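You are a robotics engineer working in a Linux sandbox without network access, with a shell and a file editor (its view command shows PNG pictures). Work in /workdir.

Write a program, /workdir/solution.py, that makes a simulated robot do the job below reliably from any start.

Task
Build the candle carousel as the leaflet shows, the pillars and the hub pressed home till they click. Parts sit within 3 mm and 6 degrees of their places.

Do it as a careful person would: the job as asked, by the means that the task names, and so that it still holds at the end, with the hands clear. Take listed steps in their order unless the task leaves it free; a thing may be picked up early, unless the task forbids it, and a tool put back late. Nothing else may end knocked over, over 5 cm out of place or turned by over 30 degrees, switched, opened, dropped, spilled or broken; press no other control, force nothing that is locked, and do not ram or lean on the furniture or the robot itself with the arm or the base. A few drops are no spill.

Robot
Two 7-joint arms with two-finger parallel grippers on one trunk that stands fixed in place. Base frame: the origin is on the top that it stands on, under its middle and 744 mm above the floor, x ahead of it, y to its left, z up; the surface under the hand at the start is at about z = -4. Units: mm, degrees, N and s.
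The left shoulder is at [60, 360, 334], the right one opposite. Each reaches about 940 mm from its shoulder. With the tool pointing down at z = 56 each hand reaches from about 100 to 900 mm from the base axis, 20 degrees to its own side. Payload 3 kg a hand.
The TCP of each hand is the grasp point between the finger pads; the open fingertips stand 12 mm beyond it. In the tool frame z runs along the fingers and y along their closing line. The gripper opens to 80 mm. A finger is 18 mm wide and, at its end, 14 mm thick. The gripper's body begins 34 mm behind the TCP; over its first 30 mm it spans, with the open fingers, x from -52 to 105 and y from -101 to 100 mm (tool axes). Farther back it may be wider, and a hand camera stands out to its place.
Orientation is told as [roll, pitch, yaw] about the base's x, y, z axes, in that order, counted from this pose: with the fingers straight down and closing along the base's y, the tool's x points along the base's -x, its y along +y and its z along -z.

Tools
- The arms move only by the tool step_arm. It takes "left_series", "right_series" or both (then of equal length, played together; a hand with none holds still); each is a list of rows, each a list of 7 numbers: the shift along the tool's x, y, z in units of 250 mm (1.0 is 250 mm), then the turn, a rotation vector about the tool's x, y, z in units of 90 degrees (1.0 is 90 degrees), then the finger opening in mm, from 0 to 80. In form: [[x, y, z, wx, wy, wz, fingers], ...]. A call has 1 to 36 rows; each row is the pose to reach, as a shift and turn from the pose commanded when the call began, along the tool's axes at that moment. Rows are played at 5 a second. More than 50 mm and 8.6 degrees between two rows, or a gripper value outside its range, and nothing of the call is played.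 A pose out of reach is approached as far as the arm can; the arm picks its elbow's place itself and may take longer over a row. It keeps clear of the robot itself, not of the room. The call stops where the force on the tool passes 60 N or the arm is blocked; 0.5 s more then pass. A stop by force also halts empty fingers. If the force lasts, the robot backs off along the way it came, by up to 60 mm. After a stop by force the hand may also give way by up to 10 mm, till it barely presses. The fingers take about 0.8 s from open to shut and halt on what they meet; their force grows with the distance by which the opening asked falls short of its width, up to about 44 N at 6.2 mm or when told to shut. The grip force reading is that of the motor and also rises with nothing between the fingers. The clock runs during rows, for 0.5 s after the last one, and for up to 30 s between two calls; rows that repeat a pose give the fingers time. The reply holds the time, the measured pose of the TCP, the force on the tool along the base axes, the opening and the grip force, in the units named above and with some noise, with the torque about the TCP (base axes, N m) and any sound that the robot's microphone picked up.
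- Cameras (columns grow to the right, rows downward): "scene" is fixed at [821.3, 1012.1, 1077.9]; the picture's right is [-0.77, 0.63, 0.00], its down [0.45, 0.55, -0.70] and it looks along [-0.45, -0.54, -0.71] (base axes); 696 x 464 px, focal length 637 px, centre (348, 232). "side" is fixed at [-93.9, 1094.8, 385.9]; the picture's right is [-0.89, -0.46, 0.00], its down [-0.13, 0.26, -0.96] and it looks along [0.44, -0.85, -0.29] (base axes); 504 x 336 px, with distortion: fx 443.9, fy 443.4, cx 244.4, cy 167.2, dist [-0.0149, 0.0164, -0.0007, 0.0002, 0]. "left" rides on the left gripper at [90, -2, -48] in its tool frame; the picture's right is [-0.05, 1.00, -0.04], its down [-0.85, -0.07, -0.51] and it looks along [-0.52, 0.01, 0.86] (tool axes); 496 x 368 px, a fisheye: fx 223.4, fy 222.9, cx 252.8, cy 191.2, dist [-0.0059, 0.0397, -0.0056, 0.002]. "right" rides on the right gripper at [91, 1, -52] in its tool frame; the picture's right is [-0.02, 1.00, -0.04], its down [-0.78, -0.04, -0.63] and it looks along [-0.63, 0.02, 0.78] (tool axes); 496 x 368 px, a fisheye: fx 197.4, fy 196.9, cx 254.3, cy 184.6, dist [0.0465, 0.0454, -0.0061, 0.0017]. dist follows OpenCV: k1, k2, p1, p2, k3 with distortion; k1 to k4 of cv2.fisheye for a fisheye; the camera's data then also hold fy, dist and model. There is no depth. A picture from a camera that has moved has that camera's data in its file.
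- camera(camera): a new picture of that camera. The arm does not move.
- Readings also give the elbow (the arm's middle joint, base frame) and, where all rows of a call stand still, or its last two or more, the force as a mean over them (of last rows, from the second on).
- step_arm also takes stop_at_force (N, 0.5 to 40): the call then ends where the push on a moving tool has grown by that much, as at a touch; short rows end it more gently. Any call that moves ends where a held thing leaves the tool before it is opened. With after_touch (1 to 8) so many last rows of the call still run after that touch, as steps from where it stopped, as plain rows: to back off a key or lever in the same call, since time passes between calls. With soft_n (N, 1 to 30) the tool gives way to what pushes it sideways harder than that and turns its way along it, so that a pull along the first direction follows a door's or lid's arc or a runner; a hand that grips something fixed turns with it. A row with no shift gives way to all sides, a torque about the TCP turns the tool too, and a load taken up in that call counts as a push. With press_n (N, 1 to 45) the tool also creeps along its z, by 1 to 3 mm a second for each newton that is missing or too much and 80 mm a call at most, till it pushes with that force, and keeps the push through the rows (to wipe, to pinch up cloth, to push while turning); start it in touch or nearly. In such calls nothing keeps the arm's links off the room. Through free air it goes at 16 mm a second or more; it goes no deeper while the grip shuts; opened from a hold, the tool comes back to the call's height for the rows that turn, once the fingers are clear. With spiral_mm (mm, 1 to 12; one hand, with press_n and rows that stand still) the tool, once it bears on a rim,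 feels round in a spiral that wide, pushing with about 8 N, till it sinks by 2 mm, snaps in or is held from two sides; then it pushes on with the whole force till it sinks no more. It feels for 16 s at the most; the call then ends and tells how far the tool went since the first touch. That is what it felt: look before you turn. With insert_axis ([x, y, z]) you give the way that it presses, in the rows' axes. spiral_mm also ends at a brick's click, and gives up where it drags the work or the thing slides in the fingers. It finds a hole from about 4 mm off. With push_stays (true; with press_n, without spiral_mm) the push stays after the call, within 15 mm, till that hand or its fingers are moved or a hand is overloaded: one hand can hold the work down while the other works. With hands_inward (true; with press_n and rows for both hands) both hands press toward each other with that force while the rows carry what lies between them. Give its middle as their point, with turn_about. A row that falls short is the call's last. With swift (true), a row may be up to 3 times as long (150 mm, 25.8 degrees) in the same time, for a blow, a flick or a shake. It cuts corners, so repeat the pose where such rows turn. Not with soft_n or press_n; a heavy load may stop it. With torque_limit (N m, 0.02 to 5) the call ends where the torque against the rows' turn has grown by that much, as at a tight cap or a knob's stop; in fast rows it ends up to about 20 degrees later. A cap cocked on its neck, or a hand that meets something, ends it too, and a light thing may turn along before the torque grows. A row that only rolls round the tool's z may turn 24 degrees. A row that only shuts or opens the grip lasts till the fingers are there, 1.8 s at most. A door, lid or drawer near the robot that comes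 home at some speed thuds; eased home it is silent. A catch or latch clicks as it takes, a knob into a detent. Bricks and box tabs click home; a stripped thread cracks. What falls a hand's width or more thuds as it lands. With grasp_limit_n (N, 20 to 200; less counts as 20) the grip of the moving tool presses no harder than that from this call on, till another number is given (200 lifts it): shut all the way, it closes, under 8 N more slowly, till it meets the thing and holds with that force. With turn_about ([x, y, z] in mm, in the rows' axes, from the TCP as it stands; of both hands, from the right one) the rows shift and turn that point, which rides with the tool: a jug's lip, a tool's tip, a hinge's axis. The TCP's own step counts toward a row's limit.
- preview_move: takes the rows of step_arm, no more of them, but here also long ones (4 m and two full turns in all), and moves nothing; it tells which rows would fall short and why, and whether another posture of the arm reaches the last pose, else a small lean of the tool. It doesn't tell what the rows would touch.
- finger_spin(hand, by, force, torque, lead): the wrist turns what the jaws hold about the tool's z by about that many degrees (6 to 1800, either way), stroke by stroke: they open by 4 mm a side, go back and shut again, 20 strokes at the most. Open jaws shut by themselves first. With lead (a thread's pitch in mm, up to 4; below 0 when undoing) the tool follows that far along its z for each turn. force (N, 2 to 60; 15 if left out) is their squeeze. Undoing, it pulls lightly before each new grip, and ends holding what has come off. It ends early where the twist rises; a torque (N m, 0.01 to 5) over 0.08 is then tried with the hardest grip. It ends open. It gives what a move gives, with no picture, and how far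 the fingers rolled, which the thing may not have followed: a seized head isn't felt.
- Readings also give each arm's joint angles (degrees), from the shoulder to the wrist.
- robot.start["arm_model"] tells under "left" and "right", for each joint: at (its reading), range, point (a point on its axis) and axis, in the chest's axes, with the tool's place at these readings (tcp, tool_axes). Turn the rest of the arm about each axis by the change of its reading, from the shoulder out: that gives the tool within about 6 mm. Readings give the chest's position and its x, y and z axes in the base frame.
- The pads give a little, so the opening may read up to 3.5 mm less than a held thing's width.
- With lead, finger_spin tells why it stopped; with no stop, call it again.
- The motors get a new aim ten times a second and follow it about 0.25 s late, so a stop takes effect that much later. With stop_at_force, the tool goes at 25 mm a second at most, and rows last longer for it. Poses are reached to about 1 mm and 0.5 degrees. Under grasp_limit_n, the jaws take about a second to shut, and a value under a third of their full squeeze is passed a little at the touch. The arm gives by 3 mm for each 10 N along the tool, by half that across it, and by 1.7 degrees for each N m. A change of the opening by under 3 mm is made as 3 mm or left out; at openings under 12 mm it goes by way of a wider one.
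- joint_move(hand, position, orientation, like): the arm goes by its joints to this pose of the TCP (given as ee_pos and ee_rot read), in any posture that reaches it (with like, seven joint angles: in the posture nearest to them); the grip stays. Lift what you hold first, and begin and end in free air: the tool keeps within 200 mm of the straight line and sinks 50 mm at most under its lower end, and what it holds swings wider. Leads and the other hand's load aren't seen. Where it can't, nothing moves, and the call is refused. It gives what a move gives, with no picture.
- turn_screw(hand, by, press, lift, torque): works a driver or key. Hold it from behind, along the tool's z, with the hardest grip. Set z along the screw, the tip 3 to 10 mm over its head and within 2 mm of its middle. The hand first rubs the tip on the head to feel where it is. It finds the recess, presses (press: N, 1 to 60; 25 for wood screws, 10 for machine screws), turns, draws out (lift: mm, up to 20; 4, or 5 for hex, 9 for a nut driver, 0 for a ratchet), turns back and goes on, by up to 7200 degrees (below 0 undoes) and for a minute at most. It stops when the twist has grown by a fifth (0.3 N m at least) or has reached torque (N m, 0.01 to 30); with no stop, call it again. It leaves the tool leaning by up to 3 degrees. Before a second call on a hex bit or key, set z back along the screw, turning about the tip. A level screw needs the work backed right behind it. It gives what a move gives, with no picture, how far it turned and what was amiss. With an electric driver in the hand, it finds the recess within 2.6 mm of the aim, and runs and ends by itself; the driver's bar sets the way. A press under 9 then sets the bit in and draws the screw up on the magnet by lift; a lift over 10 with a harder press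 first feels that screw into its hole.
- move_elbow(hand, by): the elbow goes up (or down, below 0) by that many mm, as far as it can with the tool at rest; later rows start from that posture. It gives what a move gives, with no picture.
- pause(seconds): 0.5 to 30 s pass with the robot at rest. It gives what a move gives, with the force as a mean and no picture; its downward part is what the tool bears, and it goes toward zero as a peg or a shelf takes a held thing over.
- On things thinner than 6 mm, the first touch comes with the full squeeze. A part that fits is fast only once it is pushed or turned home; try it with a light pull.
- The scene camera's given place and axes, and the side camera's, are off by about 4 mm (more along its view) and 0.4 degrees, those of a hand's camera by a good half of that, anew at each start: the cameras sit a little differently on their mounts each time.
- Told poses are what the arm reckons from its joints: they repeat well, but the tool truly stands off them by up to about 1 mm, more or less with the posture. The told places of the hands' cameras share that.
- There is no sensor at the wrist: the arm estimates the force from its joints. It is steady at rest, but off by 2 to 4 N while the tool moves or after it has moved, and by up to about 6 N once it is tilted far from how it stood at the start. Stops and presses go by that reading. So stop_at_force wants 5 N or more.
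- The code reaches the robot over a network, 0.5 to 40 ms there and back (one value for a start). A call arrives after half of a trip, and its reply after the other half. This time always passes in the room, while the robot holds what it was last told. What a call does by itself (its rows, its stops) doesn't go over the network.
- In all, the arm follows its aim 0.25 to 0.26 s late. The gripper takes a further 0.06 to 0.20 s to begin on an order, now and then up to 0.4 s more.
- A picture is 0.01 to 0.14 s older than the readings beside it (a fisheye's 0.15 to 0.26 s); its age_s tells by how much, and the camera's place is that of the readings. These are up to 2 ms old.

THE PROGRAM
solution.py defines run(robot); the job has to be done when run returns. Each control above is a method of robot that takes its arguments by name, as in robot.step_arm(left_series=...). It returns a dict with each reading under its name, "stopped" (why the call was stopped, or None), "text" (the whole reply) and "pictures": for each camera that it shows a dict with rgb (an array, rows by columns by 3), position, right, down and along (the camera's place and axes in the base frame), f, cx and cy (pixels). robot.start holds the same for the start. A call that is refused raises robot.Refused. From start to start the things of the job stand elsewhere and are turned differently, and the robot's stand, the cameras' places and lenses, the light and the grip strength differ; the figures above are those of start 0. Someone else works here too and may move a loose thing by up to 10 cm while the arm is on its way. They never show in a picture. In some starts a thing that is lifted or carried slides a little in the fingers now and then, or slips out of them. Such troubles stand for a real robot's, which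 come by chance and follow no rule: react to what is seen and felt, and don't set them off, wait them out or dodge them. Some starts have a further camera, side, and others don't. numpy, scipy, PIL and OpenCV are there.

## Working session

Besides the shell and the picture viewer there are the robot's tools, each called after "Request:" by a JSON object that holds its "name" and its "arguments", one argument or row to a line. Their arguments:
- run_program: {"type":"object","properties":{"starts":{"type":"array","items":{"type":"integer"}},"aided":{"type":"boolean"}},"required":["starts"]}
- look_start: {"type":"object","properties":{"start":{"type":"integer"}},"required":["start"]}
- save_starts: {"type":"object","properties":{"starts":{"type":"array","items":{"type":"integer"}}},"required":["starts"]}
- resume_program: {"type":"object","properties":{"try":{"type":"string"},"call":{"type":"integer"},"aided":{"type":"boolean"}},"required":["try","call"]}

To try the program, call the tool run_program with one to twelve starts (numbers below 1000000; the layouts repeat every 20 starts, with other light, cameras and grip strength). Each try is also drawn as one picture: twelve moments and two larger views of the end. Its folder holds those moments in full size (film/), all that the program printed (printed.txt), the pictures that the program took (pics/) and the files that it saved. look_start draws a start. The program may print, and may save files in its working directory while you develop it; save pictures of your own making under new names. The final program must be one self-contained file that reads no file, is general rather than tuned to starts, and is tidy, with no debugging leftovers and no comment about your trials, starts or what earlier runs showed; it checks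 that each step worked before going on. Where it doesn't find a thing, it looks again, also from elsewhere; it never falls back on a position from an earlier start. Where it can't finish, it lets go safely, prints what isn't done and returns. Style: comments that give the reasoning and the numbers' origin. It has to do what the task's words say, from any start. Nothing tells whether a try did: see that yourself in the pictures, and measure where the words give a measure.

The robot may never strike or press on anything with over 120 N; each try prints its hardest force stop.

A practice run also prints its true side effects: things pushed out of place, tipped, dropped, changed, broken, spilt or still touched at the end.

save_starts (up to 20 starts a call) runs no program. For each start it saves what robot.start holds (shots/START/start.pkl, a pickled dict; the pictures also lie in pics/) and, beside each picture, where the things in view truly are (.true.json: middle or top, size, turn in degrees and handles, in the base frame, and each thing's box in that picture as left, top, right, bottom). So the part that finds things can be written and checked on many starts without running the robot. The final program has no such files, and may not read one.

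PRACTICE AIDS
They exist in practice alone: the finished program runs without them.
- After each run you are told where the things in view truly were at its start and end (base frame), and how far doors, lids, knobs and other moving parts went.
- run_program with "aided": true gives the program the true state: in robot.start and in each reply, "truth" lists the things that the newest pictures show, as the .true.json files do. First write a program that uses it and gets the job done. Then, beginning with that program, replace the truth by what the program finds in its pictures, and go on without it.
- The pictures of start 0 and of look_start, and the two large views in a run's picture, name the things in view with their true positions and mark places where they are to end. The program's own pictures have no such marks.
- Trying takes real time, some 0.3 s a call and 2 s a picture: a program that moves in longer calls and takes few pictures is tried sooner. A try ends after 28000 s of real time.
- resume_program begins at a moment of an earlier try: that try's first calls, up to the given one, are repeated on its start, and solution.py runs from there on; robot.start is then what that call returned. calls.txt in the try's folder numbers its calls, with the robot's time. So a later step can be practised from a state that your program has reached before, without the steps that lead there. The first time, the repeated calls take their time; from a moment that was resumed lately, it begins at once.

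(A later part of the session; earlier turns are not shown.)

```bash
cd /workdir && grep -n -A22 'def core' src/d_solid.py; cat > dev/views.py <<'E'
"views(run, snap): G, builder, {n: View}"
import pickle
from snapl import load
def views(run,n=None):
    S=pickle.load(open(f'/workdir/runs/{run}/snaps.pkl','rb')); G,b=load(run,max(k for k in S if k<=n) if n else min(S))
    L=pickle.load(open(f'/workdir/runs/{run}/log.pkl','rb')); V={}; wd={'left':80,'right':80}
    for nm,a,o in L:
        if isinstance(o,dict):
            for h in wd: wd[h]=o.get(h+'_gripper_width',wd[h])
        if nm=='camera': p=o['pictures'][a['camera']]; V[p['n']]=v=G['View'](b.arms[a['camera']=='right'].camera,p,wd[a['camera']]); v.truth=o.get('truth')
    return G,b,V
E
cd dev; cat > t50.py <<'E'
from views import views
for run_,a,z in [('043_start23',81,87),('043_start24',142,154),('043_start21',86,100),('043_start22',158,163),('042_start21',84,90),('043_start30',88,93)]:
    G,b,V=views(run_,a); globals().update({k:v for k,v in G.items() if k not in('print','__name__','views')}); w=b.world; G['D']=lambda *a:None
    th=w.the('spindle'); th.attach(None); th.lost=True; vs=[V[n] for n in V if a<=n<=z]
    tr=[t for v in vs for t in v.truth if t['name']=='spindle'][-1]; print(run_,[v.n for v in vs],tr['centre'],tr['tilt'])
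    sh=th.shape
    for k,g in enumerate(likely_places(sh,vs,w.tumbles('spindle'),vec(*tr['centre']),150)[:14]):
        mid=apply(g,sh.middle); T=hunt(sh,nearest(vs,mid),g,(4,4,4,6,6,6),pose(mid),w.solids()); S=w.sight_loose('spindle',vs,T); T=S.pose
        d=norm(apply(T,sh.middle)-tr['centre'])
        if S.agreement<0.6 and d>30: continue
        col=apply(T,grid(range(-4,5,2),range(-4,5,2),range(22,34))); ax=apply(T,grid([0],[0],range(40,200,4)))
        print('  ',k,P(T),f'agr {S.agreement:.2f} d {d:.0f} free {w.is_free(sh,g)},{w.is_free(sh,T)}','brass',[round(float(likeness(View.sample(v.tint,v.pixels(col)),PAINT['brass']).max()),2) for v in vs],'str',[round(float(np.median(norm(View.sample(v.tint,v.pixels(ax))[:,:2]))),2) for v in vs])
E
python3 t50.py
```

```text
043_start23 [84, 87] [383.0, -91.0, 13.0] 100
   0 [328.9  -9.6  30.5] lean 100.0 yaw 15.8 agr 0.94 d 1 free True,True brass [1.0, 1.0] str [0.01, 0.02]
   1 [535.8 -64.3  42.5] lean 94.8 yaw 171.5 agr 0.65 d 200 free True,True brass [0.02, 0.0] str [0.01, 0.01]
   3 [ 443.7 -228.6   -1.5] lean 90.4 yaw -81.5 agr 0.85 d 159 free True,True brass [0.0, 0.01] str [0.21, 0.19]
   4 [ 288.5 -252.4   -1.4] lean 90.0 yaw 98.5 agr 0.74 d 147 free False,True brass [0.0, 0.0] str [0.2, 0.17]
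   7 [ 498.8 -228.4  -12.8] lean 86.8 yaw -78.1 agr 0.61 d 151 free False,True brass [0.02, 0.02] str [0.17, 0.15]
043_start24 [145, 148, 151, 154] [512.0, 119.0, 102.0] 3
   1 [277.1  94.1  -3.4] lean 90.1 yaw -94.3 agr 0.80 d 174 free True,True brass [0.02, 0.02, 0.02, 0.02] str [0.02, 0.06, 0.09, 0.04]
   2 [268.2  92.5   3. ] lean 91.1 yaw -90.1 agr 0.87 d 178 free True,True brass [0.02, 0.02, 0.02, 0.02] str [0.04, 0.11, 0.1, 0.1]
   3 [500.7  78.5  -5. ] lean 89.2 yaw 84.4 agr 0.79 d 157 free True,True brass [0.02, 0.02, 0.02, 0.02] str [0.07, 0.07, 0.11, 0.05]
   6 [527.6  74.9  -3.1] lean 90.7 yaw 86.5 agr 0.75 d 141 free True,True brass [0.0, 0.02, 0.02, 0.02] str [0.02, 0.05, 0.1, 0.03]
   7 [571.9  67.3   9.5] lean 92.9 yaw 87.3 agr 0.72 d 114 free True,True brass [0.01, 0.02, 0.02, 0.01] str [0.02, 0.12, 0.09, 0.12]
   9 [423.4 355.1   4.8] lean 89.5 yaw 174.5 agr 0.63 d 192 free True,True brass [0.0, 0.0, 0.0, 0.0] str [0.18, 0.26, 0.21, 0.17]
043_start21 [91, 94, 97, 100] [349.0, 34.0, 120.0] 2
043_start22 [160, 163] [519.0, 164.0, 9.0] 95
   0 [500.1 210.8  21.1] lean 90.7 yaw 175.4 agr 0.64 d 150 free True,True brass [0.88, 0.35] str [0.12, 0.05]
   4 [470.1 159.5   5.3] lean 87.8 yaw -91.3 agr 0.73 d 151 free True,True brass [0.02, 0.02] str [0.09, 0.12]
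   5 [538.6 241.8  12.8] lean 90.9 yaw 3.6 agr 0.61 d 39 free True,False brass [0.02, 0.02] str [0.01, 0.0]
   10 [574.8 159.8   7.7] lean 90.3 yaw -91.3 agr 0.66 d 47 free False,True brass [0.02, 0.02] str [0.09, 0.07]
   11 [335.6 165.9   9.2] lean 91.3 yaw 82.5 agr 0.60 d 81 free False,True brass [0.02, 0.02] str [0.09, 0.07]
   12 [538.4 260.2   8.2] lean 88.3 yaw 7.7 agr 0.45 d 25 free True,True brass [0.8, 0.82] str [0.02, 0.01]
042_start21 [87, 90] [459.0, 289.0, 104.0] 5
   0 [534.9 244.9  22.3] lean 91.8 yaw -3.7 agr 0.81 d 184 free True,True brass [0.02, 0.02] str [0.02, 0.01]
   1 [422.6 249.1   3.3] lean 88.1 yaw -96.3 agr 0.70 d 171 free True,True brass [0.02, 0.02] str [0.14, 0.15]
   3 [447.5 246.2   1. ] lean 87.4 yaw -94.0 agr 0.71 d 152 free True,True brass [0.01, 0.02] str [0.14, 0.14]
   5 [474.3 244.1   4. ] lean 89.5 yaw -96.3 agr 0.71 d 135 free True,True brass [0.0, 0.02] str [0.14, 0.11]
   8 [505.9 502.5  24.8] lean 91.3 yaw -9.4 agr 0.63 d 143 free True,True brass [1.0, 1.0] str [0.15, 0.14]
   10 [499.9 532.2  54.8] lean 102.6 yaw -29.4 agr 0.78 d 164 free True,True brass [1.0, 1.0] str [0.15, 0.15]
   12 [506.6 462.6   7.9] lean 72.5 yaw 25.8 agr 0.64 d 105 free True,True brass [0.15, 1.0] str [0.16, 0.11]
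043_start30 [90, 93] [305.0, 1.0, 121.0] 2
   0 [286.1 142.2   8.8] lean 90.1 yaw -90.5 agr 0.77 d 198 free True,True brass [0.02, 0.02] str [0.12, 0.21]
   1 [259.4 146.3  10.8] lean 92.8 yaw -88.6 agr 0.73 d 191 free True,True brass [0.0, 0.0] str [0.18, 0.21]
   2 [323.1 142.2   9. ] lean 92.0 yaw -86.0 agr 0.79 d 217 free True,True brass [0.02, 0.02] str [0.14, 0.16]
   3 [533.  141.5  -6.2] lean 84.5 yaw 81.1 agr 0.68 d 223 free True,True brass [0.01, 0.02] str [0.14, 0.19]
```

```bash
cd /workdir && python3 - <<'E'
import sys; sys.path.insert(0,'dev')
from ed import *
sub('g_world','''class World:
''','''def shows_spindle(views, T):
    """Any straight edge fits the spindle's outline, so its colours must show too: a brass collar on a grey rod."""
    collar, shaft = apply(T, grid(range(-4, 5, 2), range(-4, 5, 2), range(24, 31))), apply(T, grid([0], [0], range(40, 170)))
    return np.mean([likeness(View.sample(view.tint, view.pixels(collar)), PAINT["brass"]).max() > 0.5
                    and np.median(norm(View.sample(view.tint, view.pixels(shaft))[:, :2])) < 0.1 for view in views]) > 0.6


class World:
''')
sub('g_world','''            if seen.agreement > SEEN and self.is_free(shape, seen.pose):
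                found.append(seen)
''','''            if seen.agreement > SEEN and self.is_free(shape, seen.pose):
                if kind != "spindle" or shows_spindle([line.view for line in seen.lines], seen.pose):
                    found.append(seen)
''')
span('k_build','''        arm.travel(stand.posture)
        views = [self.lookout.watch(arm)]
        self.sight_held(views[0])''','''        unpressed, thing.lost =''','''        try:
            arm.travel(stand.posture)
            views = [self.lookout.watch(arm)]
            self.sight_held(views[0])
            if thing.kind in ("disc", "hub"):  # they spin freely, so the hand keeps its turn however they have rolled
                spun = upright((0, 0, 0), bearing((stand.grasp @ thing.local)[:3, 0]))
            if thing.kind in ASIDE and seat.depth:
                views += arm.look_past(ASIDE[thing.kind])
            self.sight(seat.owner, views)
            if threaded:
                self.sight(spindle, views)
            stand.confirm(over(0) @ inverse(thing.local))
            arm.settle(over(seat.depth + 8, threaded), thing.local)
            views.append(arm.look())
            self.sight_held(views[-1])
            if not threaded:
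                self.sight(seat.owner, views)
            self.insert(seat, over, threaded)
        except Slipped as failure:
            if norm((thing.pose - seat.pose)[:2, 3]) > 10:
                raise
            print(failure)  # from so near it may well have dropped into its seat
''')
E
cat > dev/t51.py <<'E'
"t51.py kind runs.. : undetected slides, judged from the hover view alone"
import sys,re,pickle
from views import views
kind=sys.argv[1]
for run_ in sys.argv[2:]:
    txt=open(f'/workdir/runs/{run_}/printed.txt').read(); m=re.search(rf'\[(\d+) \d+s\]   held {kind}',txt)
    if not m: continue
    n=int(m[1]); G,b,V=views(run_,n); globals().update({k:v for k,v in G.items() if k not in('print','__name__','views','re')}); G['D']=lambda *a:None
    arm=b.arm; th=arm.held; v=V[n]; arm.pose=v.tool; S0=b.source; flag=[]; Arm.look_across=lambda s,p:flag.append(1) or []; out=[]
    for s in (0,4,8,14,20):
        b.source=S0._replace(local=S0.local@pose(UP*s)); th.local=b.source.local; v.load=arm.riders(arm.pose)[1:]; flag.clear()
        try: S=b.sight_held(v); out.append(f"{s}:{'D' if flag else '-'} {(inverse(S0.local)@th.local)[2,3]:5.1f} ({S.agreement:.2f})")
        except Failed: out.append(f'{s}: failed')
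    print(run_,*out,flush=True)
E
cd dev; R="042_start7 042_start25 042_start30 042_start31 042_start32 042_start33 042_start34 042_start35"; export OMP_NUM_THREADS=1; (python3 t51.py spindle $R > /tmp/a.txt; python3 t51.py hub $R >> /tmp/a.txt) & (python3 t51.py candle $R;  python3 t51.py pillar $R) > /tmp/b.txt; wait; cat /tmp/a.txt /tmp/b.txt
```

```text
042_start7 0:-  -0.0 (0.85) 4:D   4.0 (0.79) 8:D   2.7 (0.88) 14:D   3.7 (0.87) 20:D   2.6 (0.89)
042_start25 0:-  -0.0 (0.88) 4:-   4.1 (0.85) 8:D   8.0 (0.79) 14:D   4.6 (0.83) 20:D   4.6 (0.83)
042_start30 0:-   0.0 (0.89) 4:-   4.0 (0.83) 8:-   8.0 (0.79) 14:D   5.7 (0.83) 20:D  -5.4 (0.86)
042_start31 0:-   0.0 (0.94) 4:-   3.9 (0.88) 8:D   1.5 (0.96) 14:D   0.3 (0.95) 20:D   0.9 (0.96)
042_start32 0:-   0.0 (0.90) 4:D   3.8 (0.86) 8:D  -2.2 (0.93) 14:D  -2.2 (0.93) 20:D  -2.3 (0.93)
042_start33 0:-   0.1 (0.88) 4:-   4.1 (0.80) 8:D   1.4 (0.88) 14:-  14.1 (0.84) 20:D   5.0 (0.84)
042_start34 0:-  -0.1 (0.89) 4:-   4.0 (0.78) 8:D   8.0 (0.76) 14:D  -8.4 (0.87) 20:D   0.2 (0.84)
042_start35 0:-   0.0 (0.85) 4:-   4.0 (0.79) 8:D   8.0 (0.78) 14:D  -1.0 (0.88) 20:D  -1.4 (0.88)
042_start25 0:-  -0.1 (0.79) 4:D  -0.7 (0.82) 8:D  -0.7 (0.82) 14:D  -0.7 (0.81) 20:D  -0.2 (0.80)
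042_start30 0:-   0.0 (0.83) 4:D   0.1 (0.83) 8:D   0.2 (0.84) 14:D   0.5 (0.81) 20:D  -0.1 (0.79)
042_start31 0:-  -0.1 (0.83) 4:D  -0.2 (0.83) 8:D  -0.2 (0.83) 14:D  -0.2 (0.83) 20:D  -0.2 (0.83)
042_start32 0:-   0.2 (0.88) 4:D   0.2 (0.88) 8:D   0.2 (0.88) 14:D   0.2 (0.88) 20:D   0.2 (0.88)
042_start33 0:-  -0.6 (0.72) 4:D   0.7 (0.68) 8:D  -0.9 (0.74) 14:D  -0.9 (0.75) 20:D  -0.9 (0.74)
042_start34 0:-  -0.3 (0.77) 4:D   1.3 (0.71) 8:D  -0.5 (0.77) 14:D  -0.6 (0.77) 20:D  -0.5 (0.77)
042_start35 0:-  -0.6 (0.69) 4:-   0.7 (0.66) 8:D  -0.7 (0.69) 14:D  -0.9 (0.69) 20:D  -0.9 (0.69)
042_start7 0:-   0.1 (0.90) 4:-   3.5 (0.89) 8:D   1.3 (0.90) 14:D   0.8 (0.90) 20:D   2.4 (0.91)
042_start25 0:-  -0.0 (0.92) 4:-   3.4 (0.91) 8:D   0.7 (0.92) 14:D   1.2 (0.92) 20:D   1.1 (0.92)
042_start30 0:-   0.1 (0.92) 4:-   3.5 (0.92) 8:D   1.8 (0.90) 14:D   1.8 (0.90) 20:D   1.9 (0.90)
042_start31 0:-   0.0 (0.90) 4:-   3.5 (0.91) 8:D  -2.1 (0.92) 14:D  -2.0 (0.92) 20:D  -0.7 (0.90)
042_start32 0:-  -0.0 (0.93) 4:-   3.5 (0.94) 8:D   2.5 (0.94) 14:D   2.0 (0.94) 20:D   2.5 (0.94)
042_start33 0:-  -0.1 (0.93) 4:-   3.4 (0.90) 8:D   0.8 (0.93) 14:D   0.8 (0.93) 20:D   1.0 (0.93)
042_start34 0:-   0.0 (0.93) 4:-   3.5 (0.90) 8:D   0.4 (0.93) 14:D   0.9 (0.93) 20:D   0.7 (0.93)
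042_start35 0:-  -0.0 (0.93) 4:-   3.4 (0.93) 8:D   0.5 (0.93) 14:D   0.3 (0.93) 20:D   1.6 (0.93)
042_start25 0:-   0.1 (0.95) 4:D  -0.7 (0.95) 8:D  -0.7 (0.95) 14:D  -0.6 (0.95) 20:D  -0.4 (0.95)
042_start30 0:-   0.1 (0.95) 4:D   0.1 (0.95) 8:D   0.0 (0.95) 14:D   0.1 (0.95) 20:D   0.0 (0.95)
042_start31 0:-   0.0 (0.97) 4:D  -0.1 (0.97) 8:D  -0.3 (0.97) 14:D  -0.3 (0.97) 20:D  -0.3 (0.97)
042_start32 0:-   0.0 (0.97) 4:D   0.1 (0.97) 8:D   0.5 (0.97) 14:D   0.5 (0.97) 20:D   0.5 (0.97)
042_start33 0:-   0.0 (0.93) 4:D  -0.3 (0.94) 8:D  -0.3 (0.94) 14:D  -1.4 (0.94) 20:D  -0.4 (0.94)
042_start34 0:-  -0.2 (0.95) 4:D  -1.0 (0.95) 8:D  -1.8 (0.96) 14:D  -1.9 (0.96) 20:D  -2.1 (0.96)
042_start35 0:-  -0.0 (0.91) 4:D  -0.1 (0.92) 8:D  -0.2 (0.92) 14:D  -0.2 (0.92) 20:D   0.3 (0.92)
```

```bash
cd /workdir && python3 - <<'E'
import sys; sys.path.insert(0,'dev')
from ed import *
sub('k_build','''        if arm.heard & CLICKS:
            return
        if seat.height_of''','''        if arm.heard & CLICKS or thing.kind == "spindle":  # once in its bearing, that sinks by its own weight
            return
        if seat.height_of''')
E
python3 dev/build.py; bash dev/pp.sh 042_start25 610 680 190 | grep -v '>>'; bash dev/pp.sh 042_start38 222 232 190;  bash dev/pp.sh 042_start38 276 286 190; bash dev/pp.sh 042_start32 290 312 190
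```

```text
2504 lines
[614 752s] held crown agr 0.99 n 371 tcp [ 0. 0. -0.] rot [ 0. -0. 0.] foot [ 0. -0. -0.] w 25.4 |  [29.4 6.1 -0.7] foot 225.0 tilt 0 yaw -19.0
[619 759s] feel miss [0.2 0.3 0. ] dF [-1.9 -0.7 1.7]
[620 760s] feel miss [ 0.4 0.4 -0.1] dF [ 0.7 -0.7 -1. ]
[621 760s] feel miss [-0.1 -0.7 -0.1] dF [ 0.9 0.4 -0.6]
[626 764s] feel miss [ 0.2 0. 15.9] dF [-0.7 -0.6 -7.3]
[631 768s] feel miss [-0.1 0.2 16. ] dF [ 0.1 0. -0.3]
[635 771s] feel miss [ 0.2 0.3 15.7] dF [-1. 1. -1.7]
[640 775s] feel miss [-0. -0.1 15.7] dF [-0.6 0.3 -2.5]
[645 779s] feel miss [ 0.7 -0.6 15.7] dF [-1. -0.8 -2.4]
[650 784s] feel miss [ 0.6 0.1 15.6] dF [ 0.4 1.7 -6.4]
[655 788s] feel miss [ 0.4 -0.2 15.7] dF [0.3 0. 1. ]
[656 789s] !! crown: it found no way in
[656 789s] PLACE crown right [288. -19. 195.] yaw 101 tilt 10 cost 9.9 q [ 59. -14. 0. 144. -8. 58. -38.] cpu 98
[661 795s] held crown agr 0.98 n 378 tcp [-0.1 0.1 0.6] rot [-1.3 0.1 6.2] foot [-0. 0.1 0.6] w 25.0 |  [-17.2 24.3 -1.3] foot 242.0 tilt 0 yaw 95.0
[669 803s] sight spindle agr 0.93 n 88 d [ 0.2 0.2 -0. ] rot [ 0.3 -0.1 -0.1] in seat [ 0.1 -0.1 -0. ] lean 1.2 yaw -11.2 |  [-0.5 0.2 -0.6] foot 15.0 tilt 1 yaw -131.0
[675 808s] held crown agr 0.99 n 378 tcp [-0. 0. 0.] rot [-0. 0. 0.1] foot [-0. 0. 0.] w 25.0 |  [-19.7 22.6 -1.1] foot 226.0 tilt 0 yaw 101.0
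[677 812s] feel miss [-0.2 -0.1 -0.8] dF [2.1 0.6 1. ]
[678 813s] feel miss [-0.1 0.1 0.8] dF [-3. -1.4 -1.2]
[679 814s] feel miss [ 0. 0.2 -0.8] dF [ 1.9 1.6 -0.6]
 
[222 302s] PICK bell left [175. 298. 37.] yaw 30 tilt 50 cost 10.5 q [ 3. 2. -8. 166. 21. 61. 5.] cpu 50
[227 307s] sight bell agr 0.94 n 44 d [ 1.4 0.2 -0.7] rot [-0. 0. 0.] |  [-0.3 0. -0.7] foot -3.0 tilt 0 yaw 34.0
[229 311s] feel miss [12.1 7.2 11.2] dF [-0.9 -1.5 0.8]
[230 312s] !! toadstool: the fingers touched something on their way down
 
[276 384s] PICK bell left [176. 297. 37.] yaw -66 tilt 50 cost 11.0 q [ 45. 5. 5. 162. -14. 63. -4.] cpu 65
[281 390s] sight bell agr 0.94 n 44 d [ 0.3 -0.1 -0.6] rot [ 0.1 0. -0. ] |  [ 0.1 0.7 -0.5] foot -3.0 tilt 0 yaw 34.0
[283 394s] feel miss [ 1.7 -4.4 3.2] dF [-0.4 -0.4 0. ]
[284 395s] !! bell: the fingers touched something on their way down
 
[295 398s] sight tree agr 0.94 n 44 d [ 1.8 -0. 0.2] rot [-0. -0.1 0. ] |  [-0.1 1. -0.1] foot -3.0 tilt 0 yaw -178.0
[297 402s] feel miss [ 0.2 0.1 -0.3] dF [ 0.1 -0.5 -0.1]
[299 403s] sight tree agr 0.97 n 111 d [ 0.3 -0. 1. ] rot [-0.1 0. -0. ] |  [-0.4 0.9 -1.2] foot -3.0 tilt 0 yaw -178.0
[303 409s] !! tree: the fingers shut to 0.0 mm
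[310 415s] search tree {} [('[234.1 337.5 -2.8] lean 0.0 yaw 0.0', 0.92)] 0.2s
[310 415s] PICK tree left [234. 337. 28.] yaw 12 tilt 36 cost 0.1 q [ 3. -1. -4. 164. 8. 53. 4.] cpu 79
 
```

Request:
{"name": "run_program", "arguments": {
  "starts": [7,39,40,41,42,43,44,45,46,48,49,56],
  "aided": true
}}

```text
start 7: the program ran to its end; ended at 910 s after 689 calls; force stops 0; side effects: cc crown was dropped, not set down; picture: runs/044_start7/film.png
truly, at the start (base frame, mm): carousel base middle [397.0, -70.0, 21.0], turned -80.0 degrees; spindle middle [419.0, 125.0, 105.0], turned -101.0 degrees; carousel disc middle [225.0, 180.0, 20.0], turned -114.0 degrees; fir tree middle [287.0, 284.0, 33.0], turned 80.0 degrees; toadstool middle [203.0, 252.0, 26.0], turned -99.0 degrees; wooden bell middle [236.0, 333.0, 27.0], turned 6.0 degrees; three-armed crown middle [398.0, -365.0, 25.0], turned 114.0 degrees; vane middle [224.0, -525.0, 27.0], turned -97.0 degrees; vane middle [271.0, -531.0, 27.0], turned -97.0 degrees; vane middle [318.0, -537.0, 27.0], turned -97.0 degrees; vane middle [364.0, -542.0, 27.0], turned -97.0 degrees; vane middle [411.0, -548.0, 27.0], turned -97.0 degrees; vane middle [458.0, -554.0, 27.0], turned -97.0 degrees; small red candle middle [353.0, 275.0, 38.0], turned 106.0 degrees; small red candle middle [345.0, 230.0, 38.0], turned -170.0 degrees; small red candle middle [336.0, 186.0, 38.0], turned 95.0 degrees
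truly, at the end (base frame, mm): carousel base middle [397.0, -69.0, 21.0], turned -80.0 degrees; spindle middle [397.0, -72.0, 121.0], turned -117.0 degrees; carousel disc middle [397.0, -70.0, 64.0], turned 41.0 degrees; fir tree middle [419.0, -95.0, 82.0], turned 102.0 degrees; toadstool middle [408.0, -39.0, 77.0], turned 24.0 degrees; wooden bell middle [365.0, -77.0, 78.0], turned -172.0 degrees; three-armed crown middle [460.0, -28.0, 28.0], turned 24.0 degrees; vane middle [224.0, -525.0, 27.0], turned -97.0 degrees; vane middle [271.0, -531.0, 27.0], turned -97.0 degrees; vane middle [318.0, -537.0, 27.0], turned -97.0 degrees; vane middle [364.0, -542.0, 27.0], turned -97.0 degrees; vane middle [411.0, -548.0, 27.0], turned -97.0 degrees; vane middle [458.0, -554.0, 27.0], turned -97.0 degrees; small red candle middle [445.0, -127.0, 54.0], turned -173.0 degrees; small red candle middle [424.0, 2.0, 54.0], turned 7.0 degrees; small red candle middle [322.0, -83.0, 54.0], turned 43.0 degrees

start 39: the program ran to its end; ended at 1265 s after 1057 calls; force stops 0; side effects: none; picture: runs/044_start39/film.png
truly, at the start (base frame, mm): carousel base middle [334.0, 26.0, 18.0], turned -101.0 degrees; spindle middle [515.0, 238.0, 106.0], turned -97.0 degrees; carousel disc middle [293.0, 279.0, 18.0], turned -22.0 degrees; fir tree middle [377.0, 405.0, 31.0], turned 164.0 degrees; toadstool middle [277.0, 374.0, 24.0], turned 114.0 degrees; wooden bell middle [283.0, 484.0, 25.0], turned -125.0 degrees; three-armed crown middle [375.0, -170.0, 15.0], turned -88.0 degrees; vane middle [213.0, -406.0, 25.0], turned -90.0 degrees; vane middle [262.0, -406.0, 25.0], turned -90.0 degrees; vane middle [311.0, -406.0, 25.0], turned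 -90.0 degrees; vane middle [360.0, -405.0, 25.0], turned -90.0 degrees; vane middle [408.0, -405.0, 25.0], turned -90.0 degrees; vane middle [457.0, -405.0, 25.0], turned -90.0 degrees; small red candle middle [438.0, 386.0, 37.0], turned -97.0 degrees; small red candle middle [432.0, 339.0, 37.0], turned -153.0 degrees; small red candle middle [426.0, 293.0, 37.0], turned -17.0 degrees
truly, at the end (base frame, mm): carousel base middle [334.0, 25.0, 18.0], turned -100.0 degrees; spindle middle [338.0, 32.0, 122.0], turned 119.0 degrees; carousel disc middle [341.0, 38.0, 63.0], turned -88.0 degrees; fir tree middle [306.0, 35.0, 81.0], turned -70.0 degrees; toadstool middle [358.0, 8.0, 74.0], turned 15.0 degrees; wooden bell middle [357.0, 67.0, 81.0], turned -118.0 degrees; three-armed crown middle [323.0, 11.0, 193.0], turned -130.0 degrees; vane middle [280.0, -18.0, 243.0], turned -145.0 degrees; vane middle [274.0, 45.0, 249.0], turned 155.0 degrees; vane middle [338.0, -44.0, 243.0], turned -84.0 degrees; vane middle [389.0, -7.0, 249.0], turned -24.0 degrees; vane middle [325.0, 82.0, 255.0], turned 96.0 degrees; vane middle [383.0, 55.0, 256.0], turned 35.0 degrees; small red candle middle [384.0, 84.0, 53.0], turned 131.0 degrees; small red candle middle [257.0, 39.0, 53.0], turned 172.0 degrees; small red candle middle [361.0, -49.0, 53.0], turned 20.0 degrees

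start 40: the program ran to its end; ended at 1122 s after 929 calls; force stops 0; side effects: none; picture: runs/044_start40/film.png
truly, at the start (base frame, mm): carousel base middle [362.0, 183.0, 17.0], turned -105.0 degrees; spindle middle [481.0, 424.0, 100.0], turned -81.0 degrees; carousel disc middle [292.0, 418.0, 16.0], turned -76.0 degrees; fir tree middle [227.0, 486.0, 29.0], turned -48.0 degrees; toadstool middle [205.0, 582.0, 23.0], turned 109.0 degrees; wooden bell middle [306.0, 544.0, 24.0], turned 148.0 degrees; three-armed crown middle [416.0, -66.0, 19.0], turned 76.0 degrees; vane middle [229.0, -225.0, 23.0], turned -95.0 degrees; vane middle [275.0, -229.0, 23.0], turned -95.0 degrees; vane middle [321.0, -234.0, 23.0], turned -95.0 degrees; vane middle [367.0, -238.0, 23.0], turned -95.0 degrees; vane middle [413.0, -242.0, 23.0], turned -95.0 degrees; vane middle [459.0, -247.0, 23.0], turned -95.0 degrees; small red candle middle [352.0, 531.0, 34.0], turned -41.0 degrees; small red candle middle [351.0, 491.0, 34.0], turned -1.0 degrees; small red candle middle [362.0, 449.0, 34.0], turned 20.0 degrees
truly, at the end (base frame, mm): carousel base middle [363.0, 183.0, 17.0], turned -105.0 degrees; spindle middle [363.0, 183.0, 116.0], turned -121.0 degrees; carousel disc middle [363.0, 183.0, 60.0], turned -107.0 degrees; fir tree middle [332.0, 192.0, 79.0], turned 144.0 degrees; toadstool middle [370.0, 151.0, 72.0], turned -57.0 degrees; wooden bell middle [386.0, 204.0, 73.0], turned 107.0 degrees; three-armed crown middle [379.0, 178.0, 181.0], turned -15.0 degrees; vane middle [421.0, 196.0, 237.0], turned 14.0 degrees; vane middle [405.0, 139.0, 236.0], turned -46.0 degrees; vane middle [322.0, 225.0, 238.0], turned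 134.0 degrees; vane middle [380.0, 239.0, 237.0], turned 74.0 degrees; vane middle [305.0, 167.0, 237.0], turned -166.0 degrees; vane middle [347.0, 124.0, 237.0], turned -106.0 degrees; small red candle middle [291.0, 202.0, 50.0], turned 76.0 degrees; small red candle middle [415.0, 236.0, 50.0], turned -29.0 degrees; small red candle middle [382.0, 111.0, 50.0], turned -53.0 degrees

start 41: the program ran to its end; ended at 1111 s after 941 calls; force stops 0; side effects: none; picture: runs/044_start41/film.png
truly, at the start (base frame, mm): carousel base middle [349.0, 31.0, 19.0], turned -66.0 degrees; spindle middle [457.0, 291.0, 104.0], turned -97.0 degrees; carousel disc middle [264.0, 338.0, 18.0], turned 39.0 degrees; fir tree middle [228.0, 449.0, 31.0], turned 107.0 degrees; toadstool middle [274.0, 480.0, 24.0], turned 171.0 degrees; wooden bell middle [250.0, 515.0, 25.0], turned -97.0 degrees; three-armed crown middle [386.0, -227.0, 23.0], turned -99.0 degrees; vane middle [189.0, -323.0, 25.0], turned -99.0 degrees; vane middle [236.0, -330.0, 25.0], turned -99.0 degrees; vane middle [283.0, -337.0, 25.0], turned -99.0 degrees; vane middle [330.0, -344.0, 25.0], turned -99.0 degrees; vane middle [377.0, -351.0, 25.0], turned -99.0 degrees; vane middle [424.0, -359.0, 25.0], turned -99.0 degrees; small red candle middle [380.0, 440.0, 36.0], turned -97.0 degrees; small red candle middle [349.0, 406.0, 36.0], turned -52.0 degrees; small red candle middle [357.0, 325.0, 36.0], turned 5.0 degrees
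truly, at the end (base frame, mm): carousel base middle [350.0, 32.0, 19.0], turned -66.0 degrees; spindle middle [350.0, 33.0, 120.0], turned -125.0 degrees; carousel disc middle [350.0, 32.0, 62.0], turned 180.0 degrees; fir tree middle [351.0, 66.0, 81.0], turned 149.0 degrees; toadstool middle [322.0, 16.0, 75.0], turned -11.0 degrees; wooden bell middle [380.0, 15.0, 76.0], turned 93.0 degrees; three-armed crown middle [367.0, 39.0, 188.0], turned 24.0 degrees; vane middle [289.0, 37.0, 245.0], turned 176.0 degrees; vane middle [323.0, 88.0, 244.0], turned 116.0 degrees; vane middle [412.0, 29.0, 244.0], turned -4.0 degrees; vane middle [385.0, 84.0, 244.0], turned 56.0 degrees; vane middle [316.0, -18.0, 245.0], turned -124.0 degrees; vane middle [377.0, -22.0, 245.0], turned -64.0 degrees; small red candle middle [280.0, 0.0, 52.0], turned -46.0 degrees; small red candle middle [412.0, -13.0, 53.0], turned -111.0 degrees; small red candle middle [358.0, 108.0, 52.0], turned 76.0 degrees

start 42: the program ran to its end; ended at 1168 s after 981 calls; force stops 0; side effects: none; picture: runs/044_start42/film.png
truly, at the start (base frame, mm): carousel base middle [368.0, 30.0, 20.0], turned -81.0 degrees; spindle middle [478.0, 236.0, 106.0], turned -87.0 degrees; carousel disc middle [292.0, 244.0, 19.0], turned -8.0 degrees; fir tree middle [250.0, 397.0, 33.0], turned -27.0 degrees; toadstool middle [241.0, 318.0, 26.0], turned 119.0 degrees; wooden bell middle [299.0, 367.0, 27.0], turned 170.0 degrees; three-armed crown middle [471.0, -229.0, 25.0], turned -90.0 degrees; vane middle [290.0, -355.0, 27.0], turned -90.0 degrees; vane middle [338.0, -354.0, 27.0], turned -90.0 degrees; vane middle [386.0, -354.0, 27.0], turned -90.0 degrees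; vane middle [433.0, -354.0, 27.0], turned -90.0 degrees; vane middle [481.0, -354.0, 27.0], turned -90.0 degrees; vane middle [529.0, -353.0, 27.0], turned -90.0 degrees; small red candle middle [383.0, 371.0, 38.0], turned -171.0 degrees; small red candle middle [361.0, 337.0, 38.0], turned 164.0 degrees; small red candle middle [388.0, 280.0, 38.0], turned 102.0 degrees
truly, at the end (base frame, mm): carousel base middle [366.0, 31.0, 20.0], turned -81.0 degrees; spindle middle [367.0, 31.0, 122.0], turned -110.0 degrees; carousel disc middle [367.0, 31.0, 64.0], turned -78.0 degrees; fir tree middle [334.0, 24.0, 83.0], turned 123.0 degrees; toadstool middle [389.0, 7.0, 76.0], turned 65.0 degrees; wooden bell middle [377.0, 63.0, 78.0], turned -166.0 degrees; three-armed crown middle [360.0, 15.0, 190.0], turned -111.0 degrees; vane middle [416.0, 69.0, 247.0], turned 38.0 degrees; vane middle [310.0, 53.0, 247.0], turned 158.0 degrees; vane middle [319.0, -8.0, 247.0], turned -142.0 degrees; vane middle [425.0, 8.0, 246.0], turned -22.0 degrees; vane middle [377.0, -30.0, 247.0], turned -82.0 degrees; vane middle [359.0, 92.0, 247.0], turned 98.0 degrees; small red candle middle [291.0, 18.0, 54.0], turned -149.0 degrees; small red candle middle [393.0, 103.0, 54.0], turned -68.0 degrees; small red candle middle [415.0, -28.0, 54.0], turned 52.0 degrees

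start 43: the program ran to its end; ended at 1162 s after 983 calls; force stops 0; side effects: none; picture: runs/044_start43/film.png
truly, at the start (base frame, mm): carousel base middle [327.0, 5.0, 16.0], turned -105.0 degrees; spindle middle [485.0, 197.0, 99.0], turned -85.0 degrees; carousel disc middle [288.0, 190.0, 15.0], turned 21.0 degrees; fir tree middle [264.0, 276.0, 28.0], turned 85.0 degrees; toadstool middle [217.0, 385.0, 21.0], turned 19.0 degrees; wooden bell middle [308.0, 334.0, 22.0], turned -125.0 degrees; three-armed crown middle [436.0, -254.0, 20.0], turned -15.0 degrees; vane middle [260.0, -456.0, 22.0], turned -81.0 degrees; vane middle [307.0, -449.0, 22.0], turned -81.0 degrees; vane middle [353.0, -442.0, 22.0], turned -81.0 degrees; vane middle [399.0, -435.0, 22.0], turned -81.0 degrees; vane middle [445.0, -428.0, 22.0], turned -81.0 degrees; vane middle [491.0, -421.0, 22.0], turned -81.0 degrees; small red candle middle [381.0, 325.0, 33.0], turned -85.0 degrees; small red candle middle [385.0, 280.0, 33.0], turned 59.0 degrees; small red candle middle [389.0, 236.0, 33.0], turned 96.0 degrees
truly, at the end (base frame, mm): carousel base middle [326.0, 6.0, 16.0], turned -104.0 degrees; spindle middle [326.0, 6.0, 115.0], turned -111.0 degrees; carousel disc middle [326.0, 6.0, 59.0], turned 22.0 degrees; fir tree middle [338.0, -24.0, 78.0], turned 104.0 degrees; toadstool middle [346.0, 32.0, 71.0], turned 146.0 degrees; wooden bell middle [293.0, 10.0, 72.0], turned 125.0 degrees; three-armed crown middle [314.0, -6.0, 182.0], turned -134.0 degrees; vane middle [312.0, -51.0, 238.0], turned -104.0 degrees; vane middle [340.0, 66.0, 237.0], turned 76.0 degrees; vane middle [370.0, -34.0, 238.0], turned -44.0 degrees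; vane middle [282.0, 49.0, 237.0], turned 136.0 degrees; vane middle [268.0, -10.0, 238.0], turned -164.0 degrees; vane middle [384.0, 25.0, 237.0], turned 16.0 degrees; small red candle middle [254.0, 24.0, 49.0], turned -170.0 degrees; small red candle middle [378.0, 59.0, 49.0], turned -179.0 degrees; small red candle middle [346.0, -67.0, 49.0], turned 71.0 degrees

start 44: the program ran to its end; ended at 1127 s after 987 calls; force stops 0; side effects: none; picture: runs/044_start44/film.png
truly, at the start (base frame, mm): carousel base middle [349.0, -104.0, 18.0], turned -53.0 degrees; spindle middle [510.0, 121.0, 102.0], turned -94.0 degrees; carousel disc middle [329.0, 153.0, 18.0], turned -173.0 degrees; fir tree middle [362.0, 276.0, 31.0], turned 59.0 degrees; toadstool middle [313.0, 224.0, 24.0], turned -159.0 degrees; wooden bell middle [303.0, 300.0, 25.0], turned 143.0 degrees; three-armed crown middle [437.0, -325.0, 19.0], turned 143.0 degrees; vane middle [219.0, -475.0, 25.0], turned -105.0 degrees; vane middle [264.0, -488.0, 25.0], turned -105.0 degrees; vane middle [309.0, -500.0, 25.0], turned -105.0 degrees; vane middle [354.0, -512.0, 25.0], turned -105.0 degrees; vane middle [399.0, -524.0, 25.0], turned -105.0 degrees; vane middle [444.0, -537.0, 25.0], turned -105.0 degrees; small red candle middle [428.0, 260.0, 36.0], turned -94.0 degrees; small red candle middle [425.0, 215.0, 36.0], turned 123.0 degrees; small red candle middle [437.0, 147.0, 36.0], turned 17.0 degrees
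truly, at the end (base frame, mm): carousel base middle [349.0, -105.0, 18.0], turned -53.0 degrees; spindle middle [349.0, -104.0, 118.0], turned -113.0 degrees; carousel disc middle [349.0, -105.0, 61.0], turned -179.0 degrees; fir tree middle [348.0, -72.0, 80.0], turned 163.0 degrees; toadstool middle [320.0, -122.0, 73.0], turned 131.0 degrees; wooden bell middle [377.0, -120.0, 75.0], turned -101.0 degrees; three-armed crown middle [363.0, -94.0, 184.0], turned 37.0 degrees; vane middle [383.0, -153.0, 241.0], turned -55.0 degrees; vane middle [288.0, -108.0, 240.0], turned -175.0 degrees; vane middle [323.0, -158.0, 240.0], turned -115.0 degrees; vane middle [314.0, -54.0, 240.0], turned 125.0 degrees; vane middle [408.0, -99.0, 240.0], turned 5.0 degrees; vane middle [374.0, -49.0, 240.0], turned 65.0 degrees; small red candle middle [418.0, -134.0, 52.0], turned -9.0 degrees; small red candle middle [340.0, -30.0, 52.0], turned -10.0 degrees; small red candle middle [289.0, -149.0, 52.0], turned -104.0 degrees

start 45: the program ran to its end; ended at 1074 s after 930 calls; force stops 0; side effects: none; picture: runs/044_start45/film.png
truly, at the start (base frame, mm): carousel base middle [355.0, -36.0, 16.0], turned -109.0 degrees; spindle middle [470.0, 148.0, 101.0], turned -96.0 degrees; carousel disc middle [282.0, 203.0, 15.0], turned 4.0 degrees; fir tree middle [327.0, 305.0, 28.0], turned 1.0 degrees; toadstool middle [251.0, 288.0, 22.0], turned -153.0 degrees; wooden bell middle [244.0, 371.0, 23.0], turned -140.0 degrees; three-armed crown middle [403.0, -296.0, 20.0], turned -96.0 degrees; vane middle [199.0, -390.0, 23.0], turned -103.0 degrees; vane middle [245.0, -401.0, 23.0], turned -103.0 degrees; vane middle [291.0, -411.0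, 23.0], turned -103.0 degrees; vane middle [337.0, -422.0, 23.0], turned -103.0 degrees; vane middle [383.0, -433.0, 23.0], turned -103.0 degrees; vane middle [428.0, -444.0, 23.0], turned -103.0 degrees; small red candle middle [395.0, 294.0, 34.0], turned 71.0 degrees; small red candle middle [390.0, 249.0, 34.0], turned 83.0 degrees; small red candle middle [374.0, 177.0, 34.0], turned 5.0 degrees
truly, at the end (base frame, mm): carousel base middle [356.0, -35.0, 16.0], turned -108.0 degrees; spindle middle [356.0, -34.0, 117.0], turned -120.0 degrees; carousel disc middle [356.0, -35.0, 60.0], turned 131.0 degrees; fir tree middle [381.0, -13.0, 78.0], turned 113.0 degrees; toadstool middle [325.0, -24.0, 72.0], turned 93.0 degrees; wooden bell middle [362.0, -67.0, 73.0], turned -139.0 degrees; three-armed crown middle [352.0, -17.0, 184.0], turned 102.0 degrees; vane middle [397.0, -79.0, 241.0], turned -48.0 degrees; vane middle [338.0, -92.0, 241.0], turned -108.0 degrees; vane middle [315.0, 12.0, 240.0], turned 132.0 degrees; vane middle [374.0, 25.0, 240.0], turned 72.0 degrees; vane middle [416.0, -20.0, 241.0], turned 12.0 degrees; vane middle [296.0, -47.0, 241.0], turned -168.0 degrees; small red candle middle [285.0, -11.0, 50.0], turned -77.0 degrees; small red candle middle [372.0, -109.0, 50.0], turned 135.0 degrees; small red candle middle [412.0, 15.0, 50.0], turned 82.0 degrees

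start 46: the program ran to its end; ended at 1068 s after 940 calls; force stops 0; side effects: none; picture: runs/044_start46/film.png
truly, at the start (base frame, mm): carousel base middle [302.0, 40.0, 18.0], turned -74.0 degrees; spindle middle [468.0, 222.0, 104.0], turned -90.0 degrees; carousel disc middle [261.0, 242.0, 17.0], turned 22.0 degrees; fir tree middle [307.0, 369.0, 31.0], turned -128.0 degrees; toadstool middle [247.0, 323.0, 24.0], turned -1.0 degrees; wooden bell middle [223.0, 421.0, 25.0], turned 6.0 degrees; three-armed crown middle [354.0, -256.0, 22.0], turned -67.0 degrees; vane middle [248.0, -459.0, 25.0], turned -69.0 degrees; vane middle [293.0, -441.0, 25.0], turned -69.0 degrees; vane middle [337.0, -424.0, 25.0], turned -69.0 degrees; vane middle [382.0, -406.0, 25.0], turned -69.0 degrees; vane middle [427.0, -389.0, 25.0], turned -69.0 degrees; vane middle [472.0, -372.0, 25.0], turned -69.0 degrees; small red candle middle [346.0, 367.0, 36.0], turned -148.0 degrees; small red candle middle [372.0, 314.0, 36.0], turned -140.0 degrees; small red candle middle [372.0, 268.0, 36.0], turned 19.0 degrees
truly, at the end (base frame, mm): carousel base middle [300.0, 40.0, 18.0], turned -75.0 degrees; spindle middle [300.0, 40.0, 121.0], turned -127.0 degrees; carousel disc middle [299.0, 40.0, 62.0], turned 45.0 degrees; fir tree middle [323.0, 16.0, 82.0], turned -138.0 degrees; toadstool middle [308.0, 72.0, 75.0], turned 32.0 degrees; wooden bell middle [267.0, 31.0, 76.0], turned -135.0 degrees; three-armed crown middle [295.0, 23.0, 189.0], turned -105.0 degrees; vane middle [316.0, -20.0, 247.0], turned -75.0 degrees; vane middle [256.0, -4.0, 247.0], turned -135.0 degrees; vane middle [239.0, 56.0, 247.0], turned 165.0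 degrees; vane middle [344.0, 84.0, 247.0], turned 45.0 degrees; vane middle [360.0, 24.0, 247.0], turned -15.0 degrees; vane middle [283.0, 100.0, 247.0], turned 105.0 degrees; small red candle middle [320.0, 114.0, 52.0], turned -85.0 degrees; small red candle middle [226.0, 19.0, 52.0], turned 174.0 degrees; small red candle middle [355.0, -15.0, 52.0], turned 71.0 degrees

start 48: the program ran to its end; ended at 1070 s after 930 calls; force stops 0; side effects: none; picture: runs/044_start48/film.png
truly, at the start (base frame, mm): carousel base middle [394.0, -54.0, 16.0], turned -122.0 degrees; spindle middle [473.0, 208.0, 105.0], turned -91.0 degrees; carousel disc middle [278.0, 226.0, 15.0], turned -2.0 degrees; fir tree middle [278.0, 390.0, 29.0], turned -32.0 degrees; toadstool middle [248.0, 428.0, 22.0], turned -21.0 degrees; wooden bell middle [220.0, 338.0, 23.0], turned -2.0 degrees; three-armed crown middle [423.0, -290.0, 20.0], turned 86.0 degrees; vane middle [227.0, -424.0, 23.0], turned -92.0 degrees; vane middle [276.0, -426.0, 23.0], turned -92.0 degrees; vane middle [326.0, -428.0, 23.0], turned -92.0 degrees; vane middle [375.0, -430.0, 23.0], turned -92.0 degrees; vane middle [425.0, -432.0, 23.0], turned -92.0 degrees; vane middle [474.0, -435.0, 23.0], turned -92.0 degrees; small red candle middle [361.0, 364.0, 35.0], turned 73.0 degrees; small red candle middle [362.0, 306.0, 35.0], turned -15.0 degrees; small red candle middle [383.0, 260.0, 35.0], turned 161.0 degrees
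truly, at the end (base frame, mm): carousel base middle [395.0, -55.0, 16.0], turned -122.0 degrees; spindle middle [395.0, -54.0, 122.0], turned -123.0 degrees; carousel disc middle [395.0, -54.0, 62.0], turned -5.0 degrees; fir tree middle [392.0, -89.0, 82.0], turned -139.0 degrees; toadstool middle [426.0, -39.0, 75.0], turned -128.0 degrees; wooden bell middle [366.0, -34.0, 76.0], turned 144.0 degrees; three-armed crown middle [379.0, -62.0, 192.0], turned -152.0 degrees; vane middle [422.0, -112.0, 252.0], turned -66.0 degrees; vane middle [332.0, -47.0, 252.0], turned 174.0 degrees; vane middle [370.0, 5.0, 251.0], turned 114.0 degrees; vane middle [460.0, -60.0, 251.0], turned -6.0 degrees; vane middle [358.0, -105.0, 252.0], turned -126.0 degrees; vane middle [434.0, -2.0, 251.0], turned 54.0 degrees; small red candle middle [328.0, -12.0, 52.0], turned -79.0 degrees; small red candle middle [465.0, -18.0, 52.0], turned 12.0 degrees; small red candle middle [392.0, -134.0, 52.0], turned 56.0 degrees

start 49: the program ran to its end; ended at 292 s after 200 calls; force stops 0; side effects: none; picture: runs/044_start49/film.png
truly, at the start (base frame, mm): carousel base middle [339.0, -43.0, 13.0], turned -60.0 degrees; spindle middle [474.0, 172.0, 95.0], turned -91.0 degrees; carousel disc middle [284.0, 208.0, 12.0], turned -82.0 degrees; fir tree middle [271.0, 367.0, 25.0], turned -176.0 degrees; toadstool middle [321.0, 306.0, 18.0], turned -83.0 degrees; wooden bell middle [256.0, 294.0, 19.0], turned -165.0 degrees; three-armed crown middle [420.0, -312.0, 18.0], turned -16.0 degrees; vane middle [262.0, -435.0, 19.0], turned -97.0 degrees; vane middle [308.0, -440.0, 19.0], turned -97.0 degrees; vane middle [354.0, -446.0, 19.0], turned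 -97.0 degrees; vane middle [400.0, -451.0, 19.0], turned -97.0 degrees; vane middle [446.0, -457.0, 19.0], turned -97.0 degrees; vane middle [492.0, -463.0, 19.0], turned -97.0 degrees; small red candle middle [386.0, 309.0, 30.0], turned 173.0 degrees; small red candle middle [385.0, 265.0, 30.0], turned 119.0 degrees; small red candle middle [404.0, 217.0, 30.0], turned -32.0 degrees
truly, at the end (base frame, mm): carousel base middle [274.0, -10.0, 13.0], turned -62.0 degrees; spindle middle [272.0, -11.0, 111.0], turned -132.0 degrees; carousel disc middle [216.0, 64.0, 31.0], turned -65.0 degrees; fir tree middle [271.0, 367.0, 25.0], turned -176.0 degrees; toadstool middle [321.0, 306.0, 18.0], turned -83.0 degrees; wooden bell middle [256.0, 294.0, 19.0], turned -165.0 degrees; three-armed crown middle [420.0, -312.0, 18.0], turned -16.0 degrees; vane middle [262.0, -435.0, 19.0], turned -97.0 degrees; vane middle [308.0, -440.0, 19.0], turned -97.0 degrees; vane middle [354.0, -446.0, 19.0], turned -97.0 degrees; vane middle [400.0, -451.0, 19.0], turned -97.0 degrees; vane middle [446.0, -457.0, 19.0], turned -97.0 degrees; vane middle [492.0, -463.0, 19.0], turned -97.0 degrees; small red candle middle [386.0, 309.0, 30.0], turned 173.0 degrees; small red candle middle [385.0, 265.0, 30.0], turned 119.0 degrees; small red candle middle [404.0, 217.0, 30.0], turned -32.0 degrees

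start 56: the program ran to its end; ended at 1048 s after 936 calls; force stops 0; side effects: none; picture: runs/044_start56/film.png
truly, at the start (base frame, mm): carousel base middle [335.0, 9.0, 15.0], turned -46.0 degrees; spindle middle [461.0, 193.0, 98.0], turned -90.0 degrees; carousel disc middle [282.0, 206.0, 14.0], turned -155.0 degrees; fir tree middle [233.0, 290.0, 27.0], turned 131.0 degrees; toadstool middle [249.0, 386.0, 20.0], turned 55.0 degrees; wooden bell middle [272.0, 321.0, 21.0], turned 64.0 degrees; three-armed crown middle [412.0, -260.0, 19.0], turned 56.0 degrees; vane middle [269.0, -436.0, 21.0], turned -85.0 degrees; vane middle [316.0, -432.0, 21.0], turned -85.0 degrees; vane middle [362.0, -429.0, 21.0], turned -85.0 degrees; vane middle [409.0, -425.0, 21.0], turned -85.0 degrees; vane middle [455.0, -421.0, 21.0], turned -85.0 degrees; vane middle [501.0, -417.0, 21.0], turned -85.0 degrees; small red candle middle [370.0, 330.0, 32.0], turned -30.0 degrees; small red candle middle [349.0, 290.0, 32.0], turned -95.0 degrees; small red candle middle [347.0, 230.0, 32.0], turned 18.0 degrees
truly, at the end (base frame, mm): carousel base middle [335.0, 9.0, 15.0], turned -46.0 degrees; spindle middle [335.0, 9.0, 114.0], turned -123.0 degrees; carousel disc middle [335.0, 9.0, 57.0], turned -166.0 degrees; fir tree middle [327.0, 41.0, 76.0], turned -161.0 degrees; toadstool middle [311.0, -13.0, 70.0], turned -46.0 degrees; wooden bell middle [366.0, 0.0, 70.0], turned 5.0 degrees; three-armed crown middle [348.0, 21.0, 180.0], turned 44.0 degrees; vane middle [318.0, -47.0, 237.0], turned -107.0 degrees; vane middle [354.0, 68.0, 235.0], turned 73.0 degrees; vane middle [377.0, -34.0, 236.0], turned -47.0 degrees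; vane middle [295.0, 55.0, 236.0], turned 133.0 degrees; vane middle [395.0, 24.0, 236.0], turned 13.0 degrees; vane middle [277.0, -3.0, 236.0], turned -167.0 degrees; small red candle middle [282.0, -43.0, 48.0], turned 49.0 degrees; small red candle middle [318.0, 81.0, 48.0], turned 154.0 degrees; small red candle middle [406.0, -12.0, 48.0], turned -12.0 degrees
```

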